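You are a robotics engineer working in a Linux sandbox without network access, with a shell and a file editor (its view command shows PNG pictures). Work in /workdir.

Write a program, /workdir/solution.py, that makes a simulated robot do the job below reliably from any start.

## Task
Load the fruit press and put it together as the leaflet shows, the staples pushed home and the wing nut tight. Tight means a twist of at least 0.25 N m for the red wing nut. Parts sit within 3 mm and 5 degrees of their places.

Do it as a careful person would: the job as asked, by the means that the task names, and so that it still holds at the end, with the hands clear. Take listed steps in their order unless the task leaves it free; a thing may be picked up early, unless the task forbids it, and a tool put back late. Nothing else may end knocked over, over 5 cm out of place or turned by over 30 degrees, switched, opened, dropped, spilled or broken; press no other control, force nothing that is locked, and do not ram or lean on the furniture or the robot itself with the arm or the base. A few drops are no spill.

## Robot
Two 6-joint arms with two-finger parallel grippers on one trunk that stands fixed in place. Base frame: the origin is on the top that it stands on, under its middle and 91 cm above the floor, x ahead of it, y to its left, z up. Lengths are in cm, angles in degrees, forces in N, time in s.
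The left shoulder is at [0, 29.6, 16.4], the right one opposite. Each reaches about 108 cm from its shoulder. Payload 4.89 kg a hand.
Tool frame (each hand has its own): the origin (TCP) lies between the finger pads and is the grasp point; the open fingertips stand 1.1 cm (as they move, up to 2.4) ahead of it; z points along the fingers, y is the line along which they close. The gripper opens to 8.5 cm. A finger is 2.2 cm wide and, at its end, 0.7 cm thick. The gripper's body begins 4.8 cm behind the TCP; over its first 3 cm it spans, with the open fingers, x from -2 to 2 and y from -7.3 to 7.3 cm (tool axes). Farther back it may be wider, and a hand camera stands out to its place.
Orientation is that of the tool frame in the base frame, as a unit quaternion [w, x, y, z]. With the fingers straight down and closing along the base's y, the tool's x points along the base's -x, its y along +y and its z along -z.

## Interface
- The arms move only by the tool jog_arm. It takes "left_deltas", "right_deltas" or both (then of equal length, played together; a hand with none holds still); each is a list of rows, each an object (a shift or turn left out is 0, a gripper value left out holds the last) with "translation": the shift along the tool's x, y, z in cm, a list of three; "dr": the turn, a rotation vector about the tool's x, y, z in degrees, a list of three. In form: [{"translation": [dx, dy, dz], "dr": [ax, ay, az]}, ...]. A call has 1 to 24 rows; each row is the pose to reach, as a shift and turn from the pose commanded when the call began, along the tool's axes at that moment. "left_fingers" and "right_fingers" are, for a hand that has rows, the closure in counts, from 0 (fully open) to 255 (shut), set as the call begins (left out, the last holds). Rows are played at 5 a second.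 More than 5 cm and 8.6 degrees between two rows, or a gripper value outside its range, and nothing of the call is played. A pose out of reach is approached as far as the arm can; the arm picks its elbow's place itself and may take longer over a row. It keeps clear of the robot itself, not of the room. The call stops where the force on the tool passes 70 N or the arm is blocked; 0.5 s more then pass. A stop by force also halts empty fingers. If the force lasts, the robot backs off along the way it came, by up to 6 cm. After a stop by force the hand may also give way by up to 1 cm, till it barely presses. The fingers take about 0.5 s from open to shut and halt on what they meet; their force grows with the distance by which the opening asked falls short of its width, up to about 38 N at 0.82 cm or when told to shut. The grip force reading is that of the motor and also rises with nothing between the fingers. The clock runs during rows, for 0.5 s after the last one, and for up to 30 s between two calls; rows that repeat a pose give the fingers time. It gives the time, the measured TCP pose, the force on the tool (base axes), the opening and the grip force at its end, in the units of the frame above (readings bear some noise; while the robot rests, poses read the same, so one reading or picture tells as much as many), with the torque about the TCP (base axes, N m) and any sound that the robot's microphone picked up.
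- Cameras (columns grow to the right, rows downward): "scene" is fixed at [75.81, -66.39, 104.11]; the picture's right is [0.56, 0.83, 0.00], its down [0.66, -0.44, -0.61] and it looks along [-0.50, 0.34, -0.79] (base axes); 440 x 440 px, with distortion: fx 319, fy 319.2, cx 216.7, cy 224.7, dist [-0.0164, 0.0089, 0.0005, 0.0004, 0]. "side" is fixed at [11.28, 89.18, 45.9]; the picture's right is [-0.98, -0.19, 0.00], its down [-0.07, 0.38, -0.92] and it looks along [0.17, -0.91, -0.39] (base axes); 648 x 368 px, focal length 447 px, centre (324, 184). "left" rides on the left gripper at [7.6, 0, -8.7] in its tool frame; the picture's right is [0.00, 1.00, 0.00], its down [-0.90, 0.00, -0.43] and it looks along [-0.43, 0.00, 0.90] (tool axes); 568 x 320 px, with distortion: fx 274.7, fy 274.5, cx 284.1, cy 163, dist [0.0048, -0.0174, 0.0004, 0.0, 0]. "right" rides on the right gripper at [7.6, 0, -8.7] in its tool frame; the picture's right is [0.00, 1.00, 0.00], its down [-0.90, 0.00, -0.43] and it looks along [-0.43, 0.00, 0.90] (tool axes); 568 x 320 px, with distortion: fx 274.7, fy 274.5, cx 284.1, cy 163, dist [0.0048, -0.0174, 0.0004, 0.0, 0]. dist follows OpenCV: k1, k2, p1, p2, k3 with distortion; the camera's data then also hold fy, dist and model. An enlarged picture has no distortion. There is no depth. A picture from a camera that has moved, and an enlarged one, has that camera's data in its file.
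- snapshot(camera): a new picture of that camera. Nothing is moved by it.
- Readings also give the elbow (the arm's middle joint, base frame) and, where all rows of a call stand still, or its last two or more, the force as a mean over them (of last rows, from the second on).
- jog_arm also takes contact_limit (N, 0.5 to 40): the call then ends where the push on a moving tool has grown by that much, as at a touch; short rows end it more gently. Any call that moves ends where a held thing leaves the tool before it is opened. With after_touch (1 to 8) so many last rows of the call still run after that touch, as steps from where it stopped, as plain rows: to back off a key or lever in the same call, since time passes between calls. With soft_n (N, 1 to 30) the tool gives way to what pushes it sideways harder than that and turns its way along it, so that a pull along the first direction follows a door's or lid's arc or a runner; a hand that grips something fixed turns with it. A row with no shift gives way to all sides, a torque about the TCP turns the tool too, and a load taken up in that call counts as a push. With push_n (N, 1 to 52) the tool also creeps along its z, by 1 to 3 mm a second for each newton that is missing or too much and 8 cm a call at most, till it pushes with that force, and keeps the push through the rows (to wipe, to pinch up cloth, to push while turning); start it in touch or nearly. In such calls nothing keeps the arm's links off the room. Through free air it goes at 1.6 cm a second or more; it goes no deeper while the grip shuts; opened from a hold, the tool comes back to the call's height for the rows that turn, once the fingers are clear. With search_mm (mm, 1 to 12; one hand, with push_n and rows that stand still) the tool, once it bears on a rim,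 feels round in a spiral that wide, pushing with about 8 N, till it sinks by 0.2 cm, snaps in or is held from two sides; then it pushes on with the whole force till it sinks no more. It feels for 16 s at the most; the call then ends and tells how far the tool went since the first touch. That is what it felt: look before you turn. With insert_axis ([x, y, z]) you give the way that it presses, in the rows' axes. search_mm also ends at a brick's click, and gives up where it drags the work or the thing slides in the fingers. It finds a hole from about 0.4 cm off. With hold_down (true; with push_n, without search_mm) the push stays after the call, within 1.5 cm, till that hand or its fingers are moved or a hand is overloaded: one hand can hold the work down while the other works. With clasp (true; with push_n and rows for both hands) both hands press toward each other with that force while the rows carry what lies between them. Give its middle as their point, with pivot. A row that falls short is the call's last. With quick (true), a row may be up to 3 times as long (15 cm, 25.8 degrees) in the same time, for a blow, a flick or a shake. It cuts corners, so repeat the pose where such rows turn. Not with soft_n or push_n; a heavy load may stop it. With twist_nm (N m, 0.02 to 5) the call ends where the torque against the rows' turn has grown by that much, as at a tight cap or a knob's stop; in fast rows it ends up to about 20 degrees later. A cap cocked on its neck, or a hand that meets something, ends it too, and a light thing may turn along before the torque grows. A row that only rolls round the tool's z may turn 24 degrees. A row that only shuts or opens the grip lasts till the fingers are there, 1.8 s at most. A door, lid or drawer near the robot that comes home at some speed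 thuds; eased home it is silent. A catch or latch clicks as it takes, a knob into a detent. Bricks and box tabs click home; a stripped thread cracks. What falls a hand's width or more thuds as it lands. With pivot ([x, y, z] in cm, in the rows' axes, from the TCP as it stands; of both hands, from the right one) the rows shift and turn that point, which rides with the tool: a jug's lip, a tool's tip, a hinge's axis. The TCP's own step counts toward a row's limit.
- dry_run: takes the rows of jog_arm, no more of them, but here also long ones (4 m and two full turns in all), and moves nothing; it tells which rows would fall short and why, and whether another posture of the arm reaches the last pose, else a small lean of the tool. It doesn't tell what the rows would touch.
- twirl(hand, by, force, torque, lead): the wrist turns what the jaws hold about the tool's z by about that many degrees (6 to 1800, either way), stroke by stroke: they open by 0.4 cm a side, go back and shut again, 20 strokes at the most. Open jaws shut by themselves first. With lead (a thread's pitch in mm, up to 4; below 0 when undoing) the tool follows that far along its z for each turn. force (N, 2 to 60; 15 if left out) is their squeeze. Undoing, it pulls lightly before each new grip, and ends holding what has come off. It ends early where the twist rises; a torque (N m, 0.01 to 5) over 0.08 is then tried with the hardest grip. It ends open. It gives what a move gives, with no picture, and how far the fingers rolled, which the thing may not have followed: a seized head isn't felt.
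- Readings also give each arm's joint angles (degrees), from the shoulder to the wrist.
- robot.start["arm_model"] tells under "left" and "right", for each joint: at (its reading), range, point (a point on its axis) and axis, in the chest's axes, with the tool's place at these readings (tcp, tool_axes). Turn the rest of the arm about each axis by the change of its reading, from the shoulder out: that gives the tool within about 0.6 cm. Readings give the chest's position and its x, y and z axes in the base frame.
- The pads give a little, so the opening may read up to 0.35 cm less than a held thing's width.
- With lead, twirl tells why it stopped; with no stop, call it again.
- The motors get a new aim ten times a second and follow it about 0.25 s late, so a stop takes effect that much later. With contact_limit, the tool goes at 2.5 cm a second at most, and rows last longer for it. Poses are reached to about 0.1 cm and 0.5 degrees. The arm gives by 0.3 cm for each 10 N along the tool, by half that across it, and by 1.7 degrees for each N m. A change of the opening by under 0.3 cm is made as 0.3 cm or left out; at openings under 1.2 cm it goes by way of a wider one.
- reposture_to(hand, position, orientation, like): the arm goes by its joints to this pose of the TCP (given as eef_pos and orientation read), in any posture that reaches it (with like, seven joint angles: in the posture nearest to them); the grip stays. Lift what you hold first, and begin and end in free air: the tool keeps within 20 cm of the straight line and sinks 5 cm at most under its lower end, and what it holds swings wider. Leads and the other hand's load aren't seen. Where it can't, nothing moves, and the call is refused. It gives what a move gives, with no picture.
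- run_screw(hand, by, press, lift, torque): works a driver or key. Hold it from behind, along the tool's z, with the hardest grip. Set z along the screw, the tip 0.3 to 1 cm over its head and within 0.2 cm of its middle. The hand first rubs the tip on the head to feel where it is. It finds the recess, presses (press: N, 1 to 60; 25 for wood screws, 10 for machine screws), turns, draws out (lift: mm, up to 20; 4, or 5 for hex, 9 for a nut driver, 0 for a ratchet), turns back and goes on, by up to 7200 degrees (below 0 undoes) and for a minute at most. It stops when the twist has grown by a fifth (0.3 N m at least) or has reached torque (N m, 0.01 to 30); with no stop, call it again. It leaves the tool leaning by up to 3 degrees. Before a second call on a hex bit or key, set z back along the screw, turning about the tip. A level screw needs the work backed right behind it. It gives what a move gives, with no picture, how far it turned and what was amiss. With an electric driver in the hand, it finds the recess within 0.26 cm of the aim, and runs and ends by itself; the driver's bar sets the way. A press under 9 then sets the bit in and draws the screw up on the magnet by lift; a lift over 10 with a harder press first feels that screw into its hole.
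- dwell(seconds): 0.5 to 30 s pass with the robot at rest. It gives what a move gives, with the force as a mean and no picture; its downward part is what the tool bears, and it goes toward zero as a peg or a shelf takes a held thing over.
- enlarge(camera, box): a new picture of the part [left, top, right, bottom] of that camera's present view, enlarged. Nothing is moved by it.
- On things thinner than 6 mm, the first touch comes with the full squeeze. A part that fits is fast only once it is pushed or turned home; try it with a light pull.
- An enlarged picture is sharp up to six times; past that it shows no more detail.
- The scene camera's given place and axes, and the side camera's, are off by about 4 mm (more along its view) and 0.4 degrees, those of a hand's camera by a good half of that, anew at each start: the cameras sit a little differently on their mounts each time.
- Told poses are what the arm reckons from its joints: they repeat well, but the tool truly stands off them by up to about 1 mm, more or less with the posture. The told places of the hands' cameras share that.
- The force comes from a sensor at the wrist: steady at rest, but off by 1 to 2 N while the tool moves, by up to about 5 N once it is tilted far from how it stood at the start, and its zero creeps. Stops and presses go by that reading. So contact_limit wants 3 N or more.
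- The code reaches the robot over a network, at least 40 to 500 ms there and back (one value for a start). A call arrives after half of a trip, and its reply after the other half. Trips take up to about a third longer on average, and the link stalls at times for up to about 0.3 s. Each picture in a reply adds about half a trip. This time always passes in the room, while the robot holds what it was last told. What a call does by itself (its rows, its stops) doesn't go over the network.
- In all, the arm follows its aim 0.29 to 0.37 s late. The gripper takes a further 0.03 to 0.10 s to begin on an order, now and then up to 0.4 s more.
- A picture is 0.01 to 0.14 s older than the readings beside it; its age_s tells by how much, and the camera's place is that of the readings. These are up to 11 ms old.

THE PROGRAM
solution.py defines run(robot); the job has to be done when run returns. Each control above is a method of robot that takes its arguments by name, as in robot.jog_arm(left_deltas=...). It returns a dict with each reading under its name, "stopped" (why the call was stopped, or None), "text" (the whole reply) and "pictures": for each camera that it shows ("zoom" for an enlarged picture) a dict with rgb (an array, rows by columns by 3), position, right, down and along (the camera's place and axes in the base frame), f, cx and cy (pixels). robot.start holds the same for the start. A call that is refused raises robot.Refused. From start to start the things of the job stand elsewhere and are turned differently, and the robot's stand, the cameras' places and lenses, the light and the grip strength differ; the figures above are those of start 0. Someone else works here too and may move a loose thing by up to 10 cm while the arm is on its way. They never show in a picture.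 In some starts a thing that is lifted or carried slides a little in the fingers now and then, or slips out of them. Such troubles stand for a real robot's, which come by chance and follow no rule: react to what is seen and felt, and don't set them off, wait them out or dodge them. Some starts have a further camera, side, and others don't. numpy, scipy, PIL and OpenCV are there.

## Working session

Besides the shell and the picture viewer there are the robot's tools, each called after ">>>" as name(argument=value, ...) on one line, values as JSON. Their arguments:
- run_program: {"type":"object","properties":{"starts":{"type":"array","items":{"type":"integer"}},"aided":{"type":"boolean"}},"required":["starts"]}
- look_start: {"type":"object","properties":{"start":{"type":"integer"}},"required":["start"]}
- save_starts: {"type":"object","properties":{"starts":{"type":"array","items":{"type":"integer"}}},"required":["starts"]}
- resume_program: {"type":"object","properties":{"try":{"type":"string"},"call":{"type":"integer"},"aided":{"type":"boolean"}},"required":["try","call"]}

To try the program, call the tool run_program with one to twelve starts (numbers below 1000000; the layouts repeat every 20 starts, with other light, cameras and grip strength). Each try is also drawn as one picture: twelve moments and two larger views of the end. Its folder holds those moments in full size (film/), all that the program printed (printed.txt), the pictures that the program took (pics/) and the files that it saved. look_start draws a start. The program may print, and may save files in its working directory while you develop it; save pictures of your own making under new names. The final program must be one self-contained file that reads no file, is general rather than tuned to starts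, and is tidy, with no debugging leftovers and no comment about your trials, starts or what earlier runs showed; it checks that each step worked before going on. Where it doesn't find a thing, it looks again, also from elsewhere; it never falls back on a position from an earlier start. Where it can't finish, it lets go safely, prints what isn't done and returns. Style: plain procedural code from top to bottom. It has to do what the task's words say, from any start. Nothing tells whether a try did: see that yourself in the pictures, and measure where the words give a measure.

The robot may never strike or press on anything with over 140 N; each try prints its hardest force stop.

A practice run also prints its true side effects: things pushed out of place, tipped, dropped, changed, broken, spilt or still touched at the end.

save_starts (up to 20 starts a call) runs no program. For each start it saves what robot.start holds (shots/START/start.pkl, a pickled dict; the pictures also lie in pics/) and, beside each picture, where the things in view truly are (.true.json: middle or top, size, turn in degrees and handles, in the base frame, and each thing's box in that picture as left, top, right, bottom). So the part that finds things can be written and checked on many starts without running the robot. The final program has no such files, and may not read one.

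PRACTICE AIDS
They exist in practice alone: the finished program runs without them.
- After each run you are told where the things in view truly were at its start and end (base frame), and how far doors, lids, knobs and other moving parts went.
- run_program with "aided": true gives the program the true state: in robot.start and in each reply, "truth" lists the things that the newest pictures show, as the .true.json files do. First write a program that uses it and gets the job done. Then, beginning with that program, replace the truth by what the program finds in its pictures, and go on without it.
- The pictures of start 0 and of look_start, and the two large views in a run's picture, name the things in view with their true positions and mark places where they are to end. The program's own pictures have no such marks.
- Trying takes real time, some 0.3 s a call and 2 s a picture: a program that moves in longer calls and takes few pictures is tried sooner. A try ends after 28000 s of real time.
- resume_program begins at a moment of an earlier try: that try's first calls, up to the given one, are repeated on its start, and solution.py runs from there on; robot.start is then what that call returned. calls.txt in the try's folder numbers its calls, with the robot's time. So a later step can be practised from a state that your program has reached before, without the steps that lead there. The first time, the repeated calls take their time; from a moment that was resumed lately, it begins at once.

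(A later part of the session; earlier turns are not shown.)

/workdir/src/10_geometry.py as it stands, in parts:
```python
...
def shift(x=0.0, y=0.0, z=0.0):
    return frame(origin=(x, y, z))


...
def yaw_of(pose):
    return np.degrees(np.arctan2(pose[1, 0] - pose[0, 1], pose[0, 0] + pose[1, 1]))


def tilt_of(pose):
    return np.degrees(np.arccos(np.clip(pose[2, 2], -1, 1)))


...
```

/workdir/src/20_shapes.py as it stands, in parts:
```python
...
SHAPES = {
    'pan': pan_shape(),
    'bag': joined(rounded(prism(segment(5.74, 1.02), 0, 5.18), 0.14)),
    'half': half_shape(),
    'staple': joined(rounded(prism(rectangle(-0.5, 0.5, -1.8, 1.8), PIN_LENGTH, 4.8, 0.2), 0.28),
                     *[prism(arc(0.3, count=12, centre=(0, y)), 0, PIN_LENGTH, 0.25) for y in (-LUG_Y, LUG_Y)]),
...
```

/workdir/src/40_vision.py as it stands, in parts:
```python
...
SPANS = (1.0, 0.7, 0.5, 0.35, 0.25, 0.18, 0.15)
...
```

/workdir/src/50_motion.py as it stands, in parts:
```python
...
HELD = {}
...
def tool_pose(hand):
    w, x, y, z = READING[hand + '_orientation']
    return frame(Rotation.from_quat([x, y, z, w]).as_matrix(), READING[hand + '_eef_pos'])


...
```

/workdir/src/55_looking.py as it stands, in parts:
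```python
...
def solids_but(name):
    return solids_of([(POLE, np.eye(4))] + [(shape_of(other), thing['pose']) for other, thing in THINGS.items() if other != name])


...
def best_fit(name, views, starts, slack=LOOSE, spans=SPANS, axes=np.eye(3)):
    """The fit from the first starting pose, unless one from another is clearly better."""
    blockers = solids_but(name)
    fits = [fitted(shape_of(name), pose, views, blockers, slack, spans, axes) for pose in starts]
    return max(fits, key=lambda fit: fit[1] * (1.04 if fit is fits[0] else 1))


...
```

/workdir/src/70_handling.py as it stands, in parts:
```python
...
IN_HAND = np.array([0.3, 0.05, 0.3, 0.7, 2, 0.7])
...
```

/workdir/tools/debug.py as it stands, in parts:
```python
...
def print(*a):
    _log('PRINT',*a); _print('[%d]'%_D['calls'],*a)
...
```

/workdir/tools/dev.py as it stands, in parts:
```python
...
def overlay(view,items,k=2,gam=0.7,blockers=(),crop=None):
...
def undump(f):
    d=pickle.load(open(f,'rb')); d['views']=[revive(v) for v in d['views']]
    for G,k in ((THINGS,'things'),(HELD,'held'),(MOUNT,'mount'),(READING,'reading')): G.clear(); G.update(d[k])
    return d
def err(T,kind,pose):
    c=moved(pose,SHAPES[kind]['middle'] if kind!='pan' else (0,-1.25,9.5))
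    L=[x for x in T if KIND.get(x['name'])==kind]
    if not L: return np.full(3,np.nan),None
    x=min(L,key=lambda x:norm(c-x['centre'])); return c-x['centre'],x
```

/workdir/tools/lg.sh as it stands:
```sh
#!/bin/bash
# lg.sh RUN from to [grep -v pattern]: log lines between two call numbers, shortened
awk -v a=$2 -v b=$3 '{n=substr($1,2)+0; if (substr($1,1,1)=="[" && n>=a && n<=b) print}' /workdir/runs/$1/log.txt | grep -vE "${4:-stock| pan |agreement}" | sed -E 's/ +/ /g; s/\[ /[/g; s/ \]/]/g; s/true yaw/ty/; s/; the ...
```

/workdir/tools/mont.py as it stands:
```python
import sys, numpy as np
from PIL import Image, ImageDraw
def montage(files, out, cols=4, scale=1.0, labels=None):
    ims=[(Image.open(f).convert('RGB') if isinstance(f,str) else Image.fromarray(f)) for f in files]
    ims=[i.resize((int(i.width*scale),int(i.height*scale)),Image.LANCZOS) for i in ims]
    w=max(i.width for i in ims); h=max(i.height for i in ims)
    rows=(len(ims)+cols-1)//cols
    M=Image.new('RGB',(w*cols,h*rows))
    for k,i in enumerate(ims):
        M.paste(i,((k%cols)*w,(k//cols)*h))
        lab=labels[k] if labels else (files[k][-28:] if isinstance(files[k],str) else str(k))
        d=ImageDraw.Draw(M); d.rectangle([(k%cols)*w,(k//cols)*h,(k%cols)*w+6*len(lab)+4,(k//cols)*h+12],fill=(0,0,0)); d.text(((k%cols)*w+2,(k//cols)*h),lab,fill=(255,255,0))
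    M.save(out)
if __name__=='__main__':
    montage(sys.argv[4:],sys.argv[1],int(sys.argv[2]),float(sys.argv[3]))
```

>>> run_program(starts=[20,26,31,24,37,39], aided=true)

```text
start 20: the program ran to its end; ended at 681 s after 313 calls; force stops 0; side effects: none; picture: runs/011_start20/film.png
truly, at the start (base frame, cm): fruit press pan middle [37.4, -0.8, 9.5], turned -88.0 degrees; press basket half middle [48.0, 35.0, 5.5], turned -88.0 degrees; basket staple middle [25.4, 31.3, 4.0], turned -93.0 degrees; apple pulp bag middle [36.4, -49.4, 2.6], turned -1.0 degrees; half moon board middle [17.9, -33.1, 2.2], turned -46.0 degrees; pressing block middle [37.9, 41.2, 2.0], turned 111.0 degrees; press basket half middle [34.3, 26.3, 5.5], turned -93.0 degrees; basket staple middle [25.7, 36.3, 4.0], turned -93.0 degrees; apple pulp bag middle [35.1, -20.6, 3.8], turned -112.0 degrees; half moon board middle [17.1, -9.6, 1.4], turned -68.0 degrees; pressing block middle [13.5, 15.1, 1.2], turned -93.0 degrees; pressure plate middle [23.1, -47.3, 2.0], turned -12.0 degrees; brass thrust washer middle [34.1, -42.0, 2.2], turned -89.0 degrees; red wing nut middle [34.0, -35.2, 2.7], turned 1.0 degrees; fruit press leaflet middle [62.2, -1.5, 13.3], turned -92.0 degrees; dark press board middle [35.5, -31.5, 1.6], turned -89.0 degrees
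truly, at the end (base frame, cm): fruit press pan middle [37.4, -0.8, 9.5], turned -88.0 degrees; press basket half middle [35.3, -2.5, 8.5], turned 113.0 degrees; basket staple middle [25.4, 31.3, 4.0], turned -93.0 degrees; apple pulp bag middle [42.0, -0.7, 6.6], turned -89.0 degrees; half moon board middle [17.9, -33.1, 2.2], turned -46.0 degrees; pressing block middle [37.9, 41.2, 2.0], turned 110.0 degrees; press basket half middle [34.3, 26.3, 5.5], turned -93.0 degrees; basket staple middle [25.7, 36.3, 4.0], turned -93.0 degrees; apple pulp bag middle [35.3, -0.9, 6.6], turned 91.0 degrees; half moon board middle [17.1, -9.6, 1.4], turned -68.0 degrees; pressing block middle [13.5, 15.1, 1.2], turned -93.0 degrees; pressure plate middle [23.1, -47.3, 2.0], turned -12.0 degrees; brass thrust washer middle [34.1, -42.0, 2.2], turned -89.0 degrees; red wing nut middle [34.0, -35.2, 2.7], turned 1.0 degrees; fruit press leaflet middle [62.2, -1.5, 13.3], turned -92.0 degrees; beech press board middle [35.2, 26.3, 1.9], turned -93.0 degrees
[153] the left arm fell short
[228] the half 1 does not sit well
[270] the half 1 does not sit well
[313] the half 1 does not sit well
[313] left undone from the half on

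start 26: the program ran to its end; ended at 467 s after 204 calls; force stops 0; side effects: fpress basket0 is still touched; picture: runs/011_start26/film.png
truly, at the start (base frame, cm): fruit press pan middle [30.0, 3.5, 9.5], turned -90.0 degrees; press basket half middle [45.6, 40.4, 5.2], turned 143.0 degrees; basket staple middle [20.0, 39.1, 4.0], turned -86.0 degrees; apple pulp bag middle [41.2, -15.0, 3.8], turned 59.0 degrees; half moon board middle [19.9, -18.3, 2.6], turned 176.0 degrees; pressing block middle [26.5, 50.5, 1.2], turned 104.0 degrees; press basket half middle [29.4, 35.2, 5.5], turned -86.0 degrees; basket staple middle [19.7, 44.1, 4.0], turned -86.0 degrees; apple pulp bag middle [31.9, -19.5, 3.8], turned -90.0 degrees; half moon board middle [9.1, -29.1, 1.4], turned -176.0 degrees; pressing block middle [40.7, 22.6, 2.4], turned -164.0 degrees; pressure plate middle [48.6, -30.8, 1.8], turned 59.0 degrees; brass thrust washer middle [28.5, -36.9, 2.2], turned -90.0 degrees; red wing nut middle [28.5, -30.1, 2.7], turned 0.0 degrees; fruit press leaflet middle [59.2, 4.9, 13.3], turned -89.0 degrees; tulip bunch middle [96.1, 3.5, 21.7], turned -90.0 degrees
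truly, at the end (base frame, cm): fruit press pan middle [30.0, 3.5, 9.5], turned -90.0 degrees; press basket half middle [27.3, 3.6, 25.4], turned 90.0 degrees; basket staple middle [20.0, 39.1, 4.0], turned -86.0 degrees; apple pulp bag middle [34.5, 3.4, 6.6], turned -91.0 degrees; half moon board middle [19.9, -18.3, 2.6], turned 176.0 degrees; pressing block middle [26.5, 50.5, 1.2], turned 104.0 degrees; press basket half middle [29.4, 35.2, 5.5], turned -86.0 degrees; basket staple middle [19.7, 44.1, 4.0], turned -86.0 degrees; apple pulp bag middle [27.8, 3.5, 6.6], turned 89.0 degrees; half moon board middle [9.1, -29.1, 1.4], turned -176.0 degrees; pressing block middle [40.7, 22.6, 2.4], turned -164.0 degrees; pressure plate middle [48.6, -30.8, 1.8], turned 59.0 degrees; brass thrust washer middle [28.5, -36.9, 2.2], turned -90.0 degrees; red wing nut middle [28.5, -30.1, 2.7], turned 0.0 degrees; dark press board middle [30.0, -26.5, 1.6], turned -90.0 degrees; fruit press leaflet middle [59.2, 4.9, 13.3], turned -89.0 degrees
truly, parts that move: island near top drawer slides from 0 (shut) to 482 (open) mm: 0 at the start, 0 to 0 on the way, 0 at the end
[201] the half 1 does not go down to its seat
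Traceback (most recent call last):
  File "solution.py", line 1810, in run
    try: _run(_Proxy(robot))
         ~~~~^^^^^^^^^^^^^^^
  File "solution.py", line 1710, in run
    undone = build(robot)
  File "solution.py", line 1689, in build
    free_hands(robot)
    ~~~~~~~~~~^^^^^^^
  File "solution.py", line 1675, in free_hands
    put_aside(robot, hand)
    ~~~~~~~~~^^^^^^^^^^^^^
  File "solution.py", line 1659, in put_aside
    goals = [origin] * (norm(origin[:2, 3] - THINGS['pan']['pose'][:2, 3]) > PAN_RADIUS)
            ~~~~~~~~~^~~~~~~~~~~~~~~~~~~~~~~~~~~~~~~~~~~~~~~~~~~~~~~~~~~~~~~~~~~~~~~~~~~
TypeError: can't multiply sequence by non-int of type 'numpy.bool'

start 31: the program ran to its end; ended at 1351 s after 759 calls; force stops 0; side effects: none; picture: runs/011_start31/film.png
truly, at the start (base frame, cm): fruit press pan middle [32.9, 0.7, 9.5], turned -94.0 degrees; press basket half middle [50.9, 34.4, 5.1], turned 26.0 degrees; basket staple middle [23.3, 34.4, 4.0], turned -83.0 degrees; apple pulp bag middle [44.7, -33.4, 3.8], turned -83.0 degrees; half moon board middle [24.4, -22.2, 2.6], turned 66.0 degrees; pressing block middle [22.4, 31.1, 2.4], turned -81.0 degrees; press basket half middle [32.9, 31.2, 5.5], turned -83.0 degrees; basket staple middle [22.6, 39.4, 4.0], turned -83.0 degrees; apple pulp bag middle [39.9, -18.6, 3.8], turned 160.0 degrees; half moon board middle [15.1, -30.3, 1.4], turned 92.0 degrees; pressing block middle [16.1, -1.8, 1.2], turned 172.0 degrees; pressure plate middle [55.1, -29.2, 1.2], turned -166.0 degrees; brass thrust washer middle [33.5, -41.9, 2.2], turned -90.0 degrees; red wing nut middle [33.5, -35.1, 2.7], turned 0.0 degrees; fruit press leaflet middle [62.7, -0.1, 13.3], turned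 -88.0 degrees; dark press board middle [35.0, -31.5, 1.6], turned -90.0 degrees
truly, at the end (base frame, cm): fruit press pan middle [32.9, 0.7, 9.5], turned -95.0 degrees; press basket half middle [30.5, 0.9, 8.3], turned 86.0 degrees; basket staple middle [34.7, 8.8, 11.7], turned 88.0 degrees; apple pulp bag middle [30.8, 0.7, 6.6], turned 86.0 degrees; half moon board middle [30.8, 0.9, 10.6], turned 86.0 degrees; pressing block middle [34.3, 2.8, 13.2], turned -94.0 degrees; press basket half middle [37.7, 0.4, 8.3], turned -94.0 degrees; basket staple middle [33.5, -7.6, 11.7], turned -94.0 degrees; apple pulp bag middle [37.5, 0.3, 6.6], turned -94.0 degrees; half moon board middle [37.6, 0.4, 10.6], turned -93.0 degrees; pressing block middle [33.8, -1.7, 13.2], turned -94.0 degrees; pressure plate middle [34.1, 0.6, 15.6], turned 169.0 degrees; brass thrust washer middle [34.0, 0.6, 17.0], turned -109.0 degrees; red wing nut middle [34.1, 0.6, 18.7], turned 25.0 degrees; fruit press leaflet middle [62.7, -0.1, 13.3], turned -88.0 degrees; beech press board middle [33.8, 31.3, 1.9], turned -83.0 degrees
truly, parts that move: island near top drawer slides from 0 (shut) to 482 (open) mm: 0 at the start, 0 to 0 on the way, 0 at the end
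[445] the fingers did not close on the block 2 as they should
[456] the block 2 is not where it was seen
[759] the press is put together

start 24: the program ran to its end; ended at 1609 s after 865 calls; force stops 0; side effects: none; picture: runs/011_start24/film.png
truly, at the start (base frame, cm): fruit press pan middle [36.5, -2.3, 9.5], turned -85.0 degrees; press basket half middle [51.9, 35.2, 4.3], turned 126.0 degrees; basket staple middle [23.1, 31.9, 4.0], turned -83.0 degrees; apple pulp bag middle [54.5, -34.3, 2.6], turned 76.0 degrees; half moon board middle [15.0, -7.3, 1.4], turned -47.0 degrees; pressing block middle [15.7, 32.8, 1.9], turned 44.0 degrees; press basket half middle [32.7, 28.5, 5.5], turned -83.0 degrees; basket staple middle [22.5, 36.8, 4.0], turned -83.0 degrees; apple pulp bag middle [32.6, -23.6, 3.8], turned -64.0 degrees; half moon board middle [15.2, -24.2, 2.0], turned 158.0 degrees; pressing block middle [30.7, 45.2, 1.1], turned 103.0 degrees; pressure plate middle [44.4, -20.8, 2.4], turned -84.0 degrees; brass thrust washer middle [32.3, -40.8, 2.2], turned -91.0 degrees; red wing nut middle [32.5, -34.0, 2.7], turned -1.0 degrees; fruit press leaflet middle [64.3, 2.3, 13.3], turned -90.0 degrees; dark press board middle [34.0, -30.4, 1.6], turned -91.0 degrees
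truly, at the end (base frame, cm): fruit press pan middle [36.5, -2.3, 9.5], turned -86.0 degrees; press basket half middle [41.3, -1.9, 8.3], turned -86.0 degrees; basket staple middle [38.4, -10.3, 11.7], turned -87.0 degrees; apple pulp bag middle [41.2, -1.9, 6.6], turned -85.0 degrees; half moon board middle [34.4, -2.3, 10.6], turned 95.0 degrees; pressing block middle [37.4, 0.1, 13.2], turned 94.0 degrees; press basket half middle [34.2, -2.5, 8.3], turned 94.0 degrees; basket staple middle [37.2, 5.9, 11.7], turned -87.0 degrees; apple pulp bag middle [34.3, -2.5, 6.6], turned 94.0 degrees; half moon board middle [41.1, -1.9, 10.6], turned -84.0 degrees; pressing block middle [37.9, -4.5, 13.2], turned 95.0 degrees; pressure plate middle [37.7, -2.1, 15.6], turned 172.0 degrees; brass thrust washer middle [37.7, -2.2, 17.0], turned 93.0 degrees; red wing nut middle [37.8, -2.2, 18.7], turned -61.0 degrees; fruit press leaflet middle [64.3, 2.3, 13.3], turned -90.0 degrees; dark press board middle [34.0, -30.4, 1.6], turned -91.0 degrees
truly, parts that move: island near top drawer slides from 0 (shut) to 482 (open) mm: 0 at the start, 0 to 0 on the way, 0 at the end
[264] the staple 1 does not sit well
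[485] the block 1 does not sit well
[592] the block 2 does not sit well
[865] the press is put together

start 37: the program ran to its end; ended at 1307 s after 737 calls; force stops 0; side effects: none; picture: runs/011_start37/film.png
truly, at the start (base frame, cm): fruit press pan middle [31.7, -3.4, 9.5], turned -89.0 degrees; press basket half middle [54.5, 27.8, 4.3], turned 134.0 degrees; basket staple middle [24.8, 29.0, 4.0], turned -84.0 degrees; apple pulp bag middle [47.1, -24.5, 3.8], turned -89.0 degrees; half moon board middle [28.0, -24.8, 2.6], turned 126.0 degrees; pressing block middle [12.6, 4.2, 1.2], turned 99.0 degrees; press basket half middle [34.4, 25.5, 5.5], turned -84.0 degrees; basket staple middle [24.3, 34.0, 4.0], turned -84.0 degrees; apple pulp bag middle [38.6, -24.5, 3.8], turned -89.0 degrees; half moon board middle [15.9, -30.8, 1.4], turned 83.0 degrees; pressing block middle [13.5, 16.7, 1.2], turned -4.0 degrees; pressure plate middle [53.1, -38.9, 2.0], turned -77.0 degrees; brass thrust washer middle [35.3, -42.0, 2.2], turned -90.0 degrees; red wing nut middle [35.3, -35.2, 2.7], turned 0.0 degrees; fruit press leaflet middle [64.0, -2.1, 13.3], turned -87.0 degrees; dark press board middle [36.7, -31.5, 1.6], turned -90.0 degrees
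truly, at the end (base frame, cm): fruit press pan middle [31.7, -3.4, 9.5], turned -89.0 degrees; press basket half middle [36.5, -3.4, 8.3], turned -90.0 degrees; basket staple middle [33.0, -11.6, 11.7], turned 90.0 degrees; apple pulp bag middle [29.5, -3.5, 6.6], turned 90.0 degrees; half moon board middle [29.5, -3.4, 10.6], turned 91.0 degrees; pressing block middle [33.0, -5.6, 13.2], turned -88.0 degrees; press basket half middle [29.3, -3.4, 8.3], turned 90.0 degrees; basket staple middle [32.9, 4.7, 11.7], turned -90.0 degrees; apple pulp bag middle [36.3, -3.4, 6.6], turned -89.0 degrees; half moon board middle [36.3, -3.2, 10.6], turned -89.0 degrees; pressing block middle [32.7, -1.0, 13.2], turned -88.0 degrees; pressure plate middle [32.9, -3.4, 15.6], turned -101.0 degrees; brass thrust washer middle [32.8, -3.4, 17.0], turned 152.0 degrees; red wing nut middle [32.9, -3.4, 18.7], turned -115.0 degrees; fruit press leaflet middle [64.0, -2.1, 13.3], turned -87.0 degrees; dark press board middle [36.7, -31.5, 1.6], turned -90.0 degrees
[100] the bag 1 does not sit well
[737] the press is put together

start 39: the program ran to its end; ended at 871 s after 408 calls; force stops 0; side effects: none; picture: runs/011_start39/film.png
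truly, at the start (base frame, cm): fruit press pan middle [34.5, 4.7, 9.5], turned -87.0 degrees; press basket half middle [49.8, 36.1, 5.2], turned 173.0 degrees; basket staple middle [25.6, 40.2, 4.0], turned -89.0 degrees; apple pulp bag middle [45.7, -14.9, 3.8], turned 65.0 degrees; half moon board middle [14.7, 3.2, 1.4], turned 127.0 degrees; pressing block middle [35.6, 48.8, 2.4], turned 93.0 degrees; press basket half middle [34.7, 35.8, 5.5], turned -89.0 degrees; basket staple middle [25.5, 45.2, 4.0], turned -89.0 degrees; apple pulp bag middle [36.0, -17.3, 3.8], turned -98.0 degrees; half moon board middle [25.6, -16.1, 2.6], turned 25.0 degrees; pressing block middle [19.0, 35.8, 1.2], turned -174.0 degrees; pressure plate middle [18.2, -33.9, 2.4], turned -21.0 degrees; brass thrust washer middle [30.2, -34.0, 2.2], turned -98.0 degrees; red wing nut middle [31.1, -27.3, 2.7], turned -8.0 degrees; fruit press leaflet middle [63.5, 3.6, 13.3], turned -89.0 degrees; beech press board middle [35.6, 35.8, 1.9], turned -89.0 degrees
truly, at the end (base frame, cm): fruit press pan middle [34.5, 4.7, 9.5], turned -87.0 degrees; press basket half middle [39.4, 4.9, 8.3], turned -86.0 degrees; basket staple middle [35.2, 12.9, 11.7], turned 93.0 degrees; apple pulp bag middle [39.2, 4.9, 6.6], turned -87.0 degrees; half moon board middle [32.4, 4.6, 10.6], turned 93.0 degrees; pressing block middle [35.6, 48.8, 2.4], turned 93.0 degrees; press basket half middle [32.1, 4.7, 8.3], turned 93.0 degrees; basket staple middle [36.2, -3.4, 11.7], turned 90.0 degrees; apple pulp bag middle [32.4, 4.6, 6.6], turned 92.0 degrees; half moon board middle [39.2, 4.9, 10.6], turned -87.0 degrees; pressing block middle [19.0, 35.8, 1.2], turned -174.0 degrees; pressure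 plate middle [18.2, -33.9, 2.4], turned -21.0 degrees; brass thrust washer middle [30.2, -34.0, 2.2], turned -98.0 degrees; red wing nut middle [31.1, -27.3, 2.7], turned -8.0 degrees; beech press board middle [35.6, 35.8, 1.9], turned -89.0 degrees; island near top drawer middle [25.5, 30.3, -14.7], slid to 0.0 (shut 0.0, open 48.2)
truly, parts that move: island near top drawer slides from 0 (shut) to 482 (open) mm: 0 at the start, 0 to 0 on the way, 0 at the end
[396] there is no way to take the block 1
[400] there is no way to take the block 1
[404] there is no way to take the block 1
[408] there is no way to take the block 1
[408] left undone from the block on
```

```bash
cd /workdir; tools/lg.sh 011_start31 640 800 'stock| pan |held|STOP' 150 | cut -c1-130 | awk 'NR>3' ; grep -h ' t -\?[0-9]' runs/011_start24/log.txt runs/011_start37/log.txt | cut -c1-70
```

```text
[670 1196s] stroke z 18.05 [0.8 2.8 5.6] [0.12, 0.25, 0.05] 0.0 gap 3.32 None
[680 1215s] stroke z 17.93 [1.9 3.1 3.] [-0.04, 0.09, 0.05] 0.0 gap 3.32 None
[690 1238s] stroke z 17.78 [0.2 -0.6 3.7] [-0.05, 0.04, 0.05] 0.0 gap 3.32 None
[700 1257s] stroke z 17.68 [-0.3 -1.3 6.5] [0.05, 0.29, 0.06] 0.01 gap 3.32 None
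[710 1280s] stroke z 17.49 [-0.9 0.2 5.5] [-0.01, 0.02, 0.04] 0.01 gap 3.32 None
[720 1299s] stroke z 17.36 [-0.2 0.2 3.7] [-0.19, -0.13, 0.05] 0.02 gap 3.32 None
[730 1318s] stroke z 17.26 [0.6 0.5 0.7] [0.06, 0.09, -0.32] 0.0 gap 3.32 None
[731 1319s] t -0.05 [1.1 0.1 0.6] 17.2 None
[733 1321s] t 0.32 [1.5 1. 0.7] 14.9 None
[735 1324s] t 0.29 [0.9 0. 2.] 12.1 None
[737 1326s] t 0.42 [1.1 -0.5 1.] 9.2 None
[739 1329s] t 0.34 [-1. 0. 1.3] 6.1 None
[741 1331s] t 0.28 [1.3 -1.4 2.5] 3.0 None
[743 1334s] t 0.29 [-1.9 -0.2 2.5] 0.1 None
[745 1336s] t 0.26 [-0.1 -0.8 2.4] -2.9 None
[747 1338s] t 0.25 [0.6 -0.8 2.6] -5.8 None
[749 1341s] t 0.31 [3.3 0.5 0.4] -8.9 None
[751 1343s] t 0.23 [0.4 -0.6 1.1] -12.0 None
[753 1346s] t 0.50 [-0.2 0. 0.2] -14.5 None
[759 1350s] seat nut 0.70 off 0.07 -0.04 0.1 [-0.07 0.02 17.16] [34.13 0.57 18.65] yaw 24.2 tilt 0.1 | err [0.03 -0.03 -0.05] ty 2
[759 1350s] PRINT the press is put together
[759 1350s] cpu 147
[831 1567s]     t -0.12 [ 0.4 -0.5  0.1] -60.7 None
[833 1570s]     t 0.19 [ 0.4 -1.1 -0.2] -62.9 None
[835 1572s]     t 0.17 [ 0.6 -1.  -0.3] -65.9 None
[837 1575s]     t 0.40 [-1.  -2.1  1.4] -68.9 None
[839 1578s]     t 0.22 [ 0.5 -0.5 -0.3] -71.8 None
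[841 1580s]     t 0.31 [-0.1  0.8 -0.1] -74.9 None
[843 1583s]     t 0.27 [ 0.8 -1.6 -0.2] -77.8 None
[845 1585s]     t 0.40 [-0.5  0.1  0.3] -80.8 None
[847 1588s]     t 0.16 [ 1.3 -0.5 -0.5] -83.9 None
[849 1591s]     t 0.35 [-1.1 -2.   1.2] -86.9 None
[851 1593s]     t 0.31 [ 0.1 -0.5 -0.5] -89.8 None
[853 1596s]     t 0.16 [ 0.1 -1.9  0. ] -92.8 None
[855 1598s]     t 0.37 [-0.5 -2.1  1.5] -95.8 None
[857 1601s]     t 0.27 [ 0.3 -0.5 -0.6] -98.6 None
[859 1604s]     t 0.43 [ 0.1 -1.2  0.2] -101.3 None
[721 1290s]     t -0.21 [0.6 0.5 0.6] -79.6 None
[723 1292s]     t 0.30 [-0.7  0.5  1.5] -82.1 None
[725 1295s]     t 0.11 [ 0.7  1.  -0.4] -84.9 None
[727 1297s]     t 0.09 [ 0.2  1.1 -0.5] -87.9 None
[729 1299s]     t 0.22 [ 0.2  0.8 -0.2] -90.6 None
[731 1302s]     t 0.54 [0.5 1.  0.2] -93.7 None
```

View /workdir/runs/011_start31/film.png

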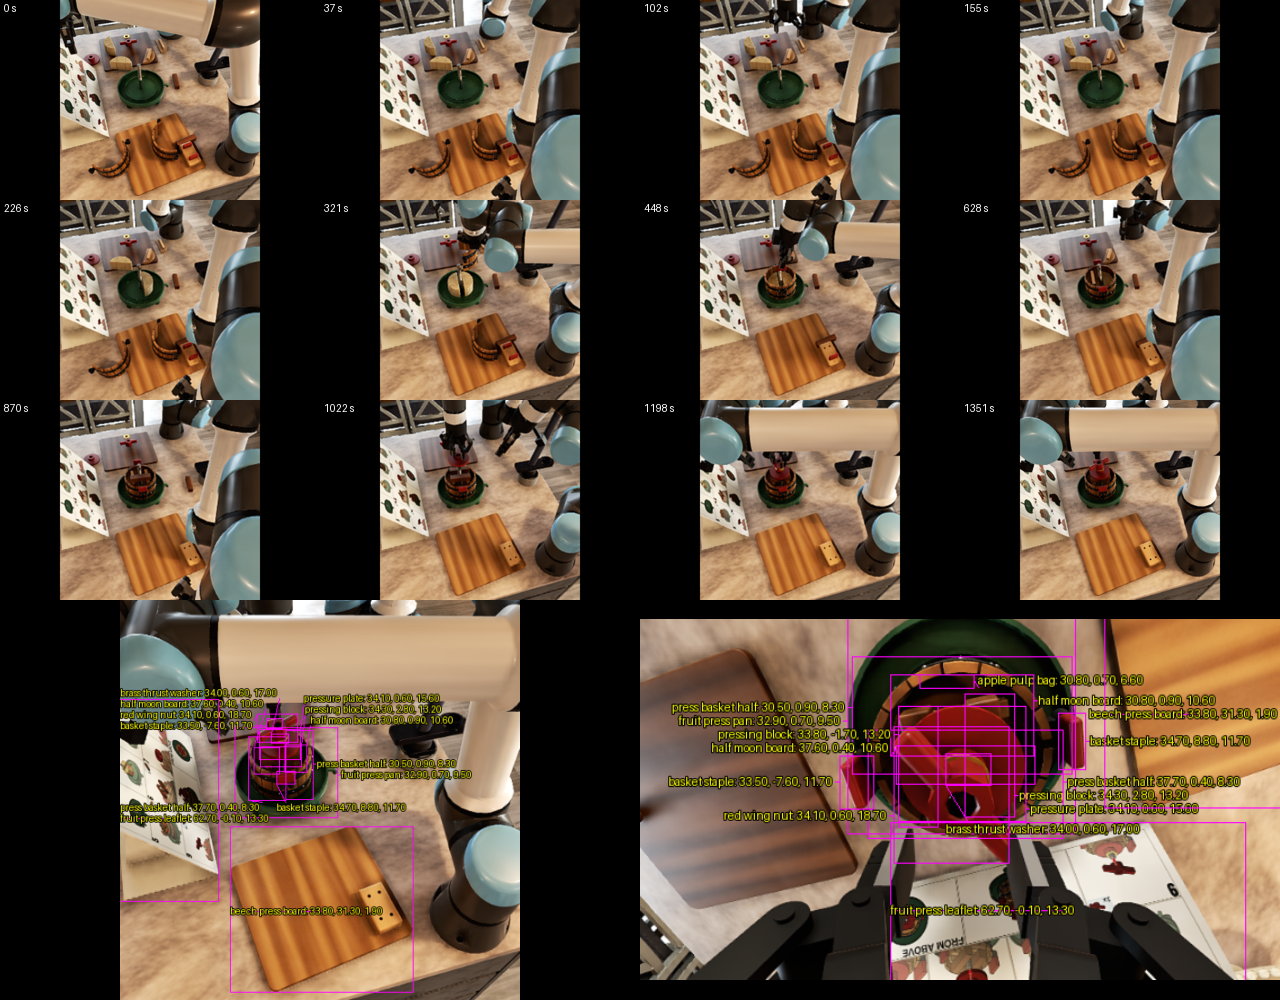

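```bash
cd /workdir && tools/lg.sh 011_start20 135 230 'stock [^h]| pan ' 175; echo; tools/lg.sh 011_start26 145 201 'stock| pan ' 175
```

```text
[138 301s] seat bag 2 0.77 off 0.02 -0.00 0.4 [0.02 -0. 4.] [41.95 -0.73 6.59] yaw -88.4 tilt 0.3 | err [-0.05 -0.03 -0.01] ty -89 tilt 0
[138 301s] === state half 1
[143 314s] examine half 1 2 0.71 [48.02 35.03 5.39] yaw -88.1 tilt 0.3 | err [0.02 0.03 -0.11] ty -88 tilt 0
[143 314s] take half 1 left 60 tip [-1.86 6.26 6.45] tilt 30 open 2.6
[149 328s] held half 1 1 0.69 gap 0.82 slip [0.05 0.04 -0.06] [-0.59 -0.53 0.04] [48.02 34.99 5.42] yaw -87.9 tilt 0.5 | err [0.02 -0.01 -0.08] ty -87 tilt 1
[152 333s] held half 1 1 0.71 gap 0.82 slip [0.04 0.05 -0.07] [-0.63 -0.81 0.] [48.04 35.03 15.29] yaw -87.9 tilt 1.1 | err [0.04 0.03 -0.11] ty -87 tilt 1
[153 333s] STOP left the held thing left the tool
[153 336s] travel failed [9. -1.5 92.5 84.1 113.3 94.4] [34.53 -13.18 118.49 127.23 70.21 -38.96] [-18.63 -32.93 -4.96] time: 335.5 left_eef_pos: [50.2, 31.13, 34.99] left_ori
[153 336s] PRINT the left arm fell short
[188 400s] stock half 1 0.24 [46.25 30.79 5.44] yaw -96.5 tilt 0.5 | err [0.05 -1.21 -0.06] ty -76 tilt 0
[188 400s] stock half 2 0.22 [34.18 27.02 5.47] yaw -82.0 tilt 0.3 | err [-0.12 0.72 -0.03] ty -93 tilt 0
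[188 400s] === state half 1
[194 443s] poor fit half 1 0.45 [46.23 30.75 5.42] yaw -97.2 tilt 1.0 | err [0.03 -1.25 -0.08] ty -76 tilt 0
[194 443s] examine half 1 2 0.45 [46.23 30.75 5.42] yaw -97.2 tilt 1.0 | err [0.03 -1.25 -0.08] ty -76 tilt 0
[194 443s] take half 1 left 60 tip [-1.86 6.26 6.45] tilt 30 open 2.6
[201 464s] held half 1 1 0.59 gap 0.82 slip [0.05 0.03 -0.05] [-0.89 -0.34 -0.43] [46.19 30.56 5.5] yaw -97.0 tilt 0.7 | err [0.09 -1.44 -0.] ty -75 tilt 1
[204 468s] held half 1 1 0.61 gap 0.82 slip [0.07 0.07 -0.07] [-0.88 -0.49 -0.44] [46.19 30.58 15.28] yaw -97.1 tilt 0.9 | err [0.09 -1.42 -0.02] ty -75 tilt 1
[211 482s] held half 1 2 0.58 gap 0.82 slip [0.08 0.01 0.] [-0.98 -0.2 -0.38] [34.39 -0.95 25.7] yaw 91.8 tilt 0.2 | err [-0.41 1.35 -0.1] ty 113 tilt 0
[217 493s] held half 1 2 0.59 gap 0.82 slip [0.1 -0.04 0.] [-1.03 0.21 -0.02] [34.47 -0.99 9.52] yaw 91.2 tilt 0.5 | err [-0.33 1.41 -0.08] ty 113 tilt 1
[220 501s] touch 0.12 [-0.5 1.8 3.5]
[222 501s] held half 1 2 0.57 gap 0.82 slip [0.11 -0.05 0.01] [-1.83 -0.98 0.9] [35.07 -1.03 8.42] yaw 91.1 tilt 1.9 | err [-0.33 1.37 -0.08] ty 113 tilt 2
[222 501s] seat half 1 0.57 off 0.16 0.17 2.0 [0.22 0.23 4.27] [35.07 -1.03 8.42] yaw 91.1 tilt 1.9 | err [-0.33 1.37 -0.08] ty 113 tilt 2
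[228 506s] poor fit half 1 0.57 [34.92 -1.18 8.35] yaw 91.2 tilt 3.9 | err [-0.38 1.32 -0.15] ty 113 tilt 4
[228 506s] seat half 1 0.57 off 0.27 0.10 3.9 [0.34 0.24 4.35] [34.92 -1.18 8.35] yaw 91.2 tilt 3.9 | err [-0.38 1.32 -0.15] ty 113 tilt 4
[228 506s] PRINT the half 1 does not sit well
[228 506s] === state half 1

[147 368s] held half 1 1 0.74 gap 0.89 slip [0.07 0.09 0.07] [1.89 0.02 -0.19] [45.43 40.28 5.29] yaw 144.8 tilt 7.8 | err [-0.07 -0.12 -0.01] ty 145 tilt 8
[150 374s] held half 1 1 0.73 gap 0.89 slip [0.02 0.08 0.13] [1.91 0.08 -0.33] [45.41 40.3 16.08] yaw 145.1 tilt 8.1 | err [-0.09 -0.1 -0.02] ty 145 tilt 8
[156 384s] held half 1 2 0.71 gap 0.89 slip [0.24 0.03 0.08] [2.25 -0.55 -0.68] [26.98 3.42 25.81] yaw 90.7 tilt 0.8 | err [-0.02 -0.08 0.11] ty 90 tilt 0
[162 397s] held half 1 2 0.62 gap 0.89 slip [0.28 0.05 -0.07] [2.5 -0.08 -0.68] [27.06 3.37 9.57] yaw 90.2 tilt 0.6 | err [-0.04 -0.13 0.27] ty 90 tilt 1
[165 405s] STOP left the force on the tool changed by as much as F [0.2, -0.5, 0.0] T [-0.09, -0.23, 0.01] gap 0.89
[165 407s] touch 0.23 [0.2 -0.5 0.]
[167 407s] held half 1 2 0.62 gap 0.89 slip [0.34 0.07 -0.15] [2.76 -0.86 0.] [27.34 3.77 8.62] yaw 89.8 tilt 1.3 | err [-0.06 -0.03 0.32] ty 89 tilt 0
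[167 407s] seat half 1 0.62 off 0.19 0.37 1.4 [-0.13 -0.12 4.41] [27.34 3.77 8.62] yaw 89.8 tilt 1.3 | err [-0.06 -0.03 0.32] ty 89 tilt 0
[170 411s] held half 1 2 0.64 gap 0.89 slip [0.37 0.06 -0.17] [2.82 -0.6 -0.14] [27.27 3.74 9.39] yaw 90.0 tilt 1.0 | err [-0.03 -0.06 0.39] ty 90 tilt 0
[172 414s] STOP left the force on the tool changed by as much as F [-1.4, 0.8, 2.1] T [0.02, -0.05, 0.1] gap 0.89
[175 418s] held half 1 2 0.64 gap 0.89 slip [0.31 0.04 -0.09] [2.88 0.11 -0.14] [27.28 3.59 9.37] yaw 90.1 tilt 5.9 | err [-0.02 -0.11 0.27] ty 90 tilt 5
[177 421s] STOP left the force on the tool changed by as much as F [-0.6, 0.9, -0.6] T [-0.1, 0.04, 0.02] gap 0.89
[180 425s] held half 1 2 0.64 gap 0.89 slip [0.26 0.05 -0.02] [2.91 0.8 -0.25] [27.21 3.47 9.51] yaw 90.6 tilt 5.6 | err [0.01 -0.13 0.21] ty 90 tilt 5
[183 432s] STOP left the force on the tool changed by as much as F [-1.9, -0.3, -0.5] T [-0.07, -0.18, 0.1] gap 0.89
[183 434s] touch 0.15 [-1.9 -0.3 -0.5]
[185 434s] held half 1 2 0.62 gap 0.89 slip [0.34 0.08 -0.19] [3.17 -0.05 0.39] [27.55 3.77 8.62] yaw 90.0 tilt 1.2 | err [-0.05 -0.03 0.32] ty 90 tilt 0
[185 434s] seat half 1 0.62 off 0.09 0.37 1.2 [-0.15 0.07 4.39] [27.55 3.77 8.62] yaw 90.0 tilt 1.2 | err [-0.05 -0.03 0.32] ty 90 tilt 0
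[188 438s] held half 1 2 0.64 gap 0.89 slip [0.37 0.05 -0.18] [2.95 0.02 0.09] [27.49 3.74 9.46] yaw 90.2 tilt 0.9 | err [-0.01 -0.06 0.36] ty 90 tilt 0
[190 441s] STOP left the force on the tool changed by as much as F [-0.5, 1.0, 2.5] T [-0.07, 0.06, 0.01] gap 0.89
[193 445s] held half 1 2 0.64 gap 0.89 slip [0.26 0.02 -0.03] [2.99 1.09 -0.05] [27.21 3.74 9.3] yaw 90.2 tilt 5.7 | err [0.01 -0.06 0.2] ty 90 tilt 5
[196 452s] STOP left the force on the tool changed by as much as F [0.4, 0.6, -0.3] T [0.01, -0.09, -0.01] gap 0.89
[196 454s] touch 0.15 [0.4 0.6 -0.3]
[198 454s] held half 1 2 0.61 gap 0.89 slip [0.36 0.08 -0.21] [3.23 0.42 0.61] [27.31 3.71 8.64] yaw 89.9 tilt 1.0 | err [-0.09 -0.09 0.34] ty 90 tilt 0
[198 454s] seat half 1 0.61 off 0.20 0.39 1.1 [-0.07 -0.17 4.41] [27.31 3.71 8.64] yaw 89.9 tilt 1.0 | err [-0.09 -0.09 0.34] ty 90 tilt 0
[201 457s] held half 1 2 0.64 gap 0.89 slip [0.38 0.06 -0.17] [3.09 1.06 0.19] [27.29 3.6 9.47] yaw 90.3 tilt 0.1 | err [-0.01 -0.1 0.37] ty 90 tilt 1
[201 457s] PRINT the half 1 does not go down to its seat
```

```bash
cd /workdir && cat > /tmp/t3.py <<'EOF'
exec(open('/workdir/tools/dev.py').read())
d=undump('runs/011_start26/f167_held.pkl'); n=d['name']; tool=tool_pose(d['hand']); p=tool@HELD[d['hand']]['pose']
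sl=IN_HAND*(1.5,3,1.5,3,1.5,4)
ims=[]
for dz in (0,-0.3):
    for V in (d['views'],d['views'][:1],d['views'][1:]):
        q,s=best_fit(n,V,[shift(z=dz)@p],sl,SPANS if dz==0 else SPANS[3:],tool[:3,:3]); print(dz,len(V),err(d['truth'],'half',q)[0],'%.2f %.1f %.1f'%(s,tilt_of(q),yaw_of(q)))
        if len(V)==2: ims.append(np.hstack([overlay(v,[(SHAPES['half'],q)],1.3,blockers=solids_but(n)) for v in V]))
cv2.imwrite('v/a.png',np.vstack(ims)[...,::-1])
EOF
python3 /tmp/t3.py
```

```text
0 2 [-0.06 -0.03  0.32] 0.62 1.3 89.8Traceback (most recent call last):
  File "/tmp/t3.py", line 8, in <module>
    if len(V)==2: ims.append(np.hstack([overlay(v,[(SHAPES['half'],q)],1.3,blockers=solids_but(n)) for v in V]))
                             ~~~~~~~~~^^^^^^^^^^^^^^^^^^^^^^^^^^^^^^^^^^^^^^^^^^^^^^^^^^^^^^^^^^^^^^^^^^^^^^^^^
    return _nx.concatenate(arrs, 1, dtype=dtype, casting=casting)
           ~~~~~~~~~~~~~~~^^^^^^^^^^^^^^^^^^^^^^^^^^^^^^^^^^^^^^^
ValueError: all the input array dimensions except for the concatenation axis must match exactly, but along dimension 0, the array at index 0 has size 416 and the array at index 1 has size 415
```

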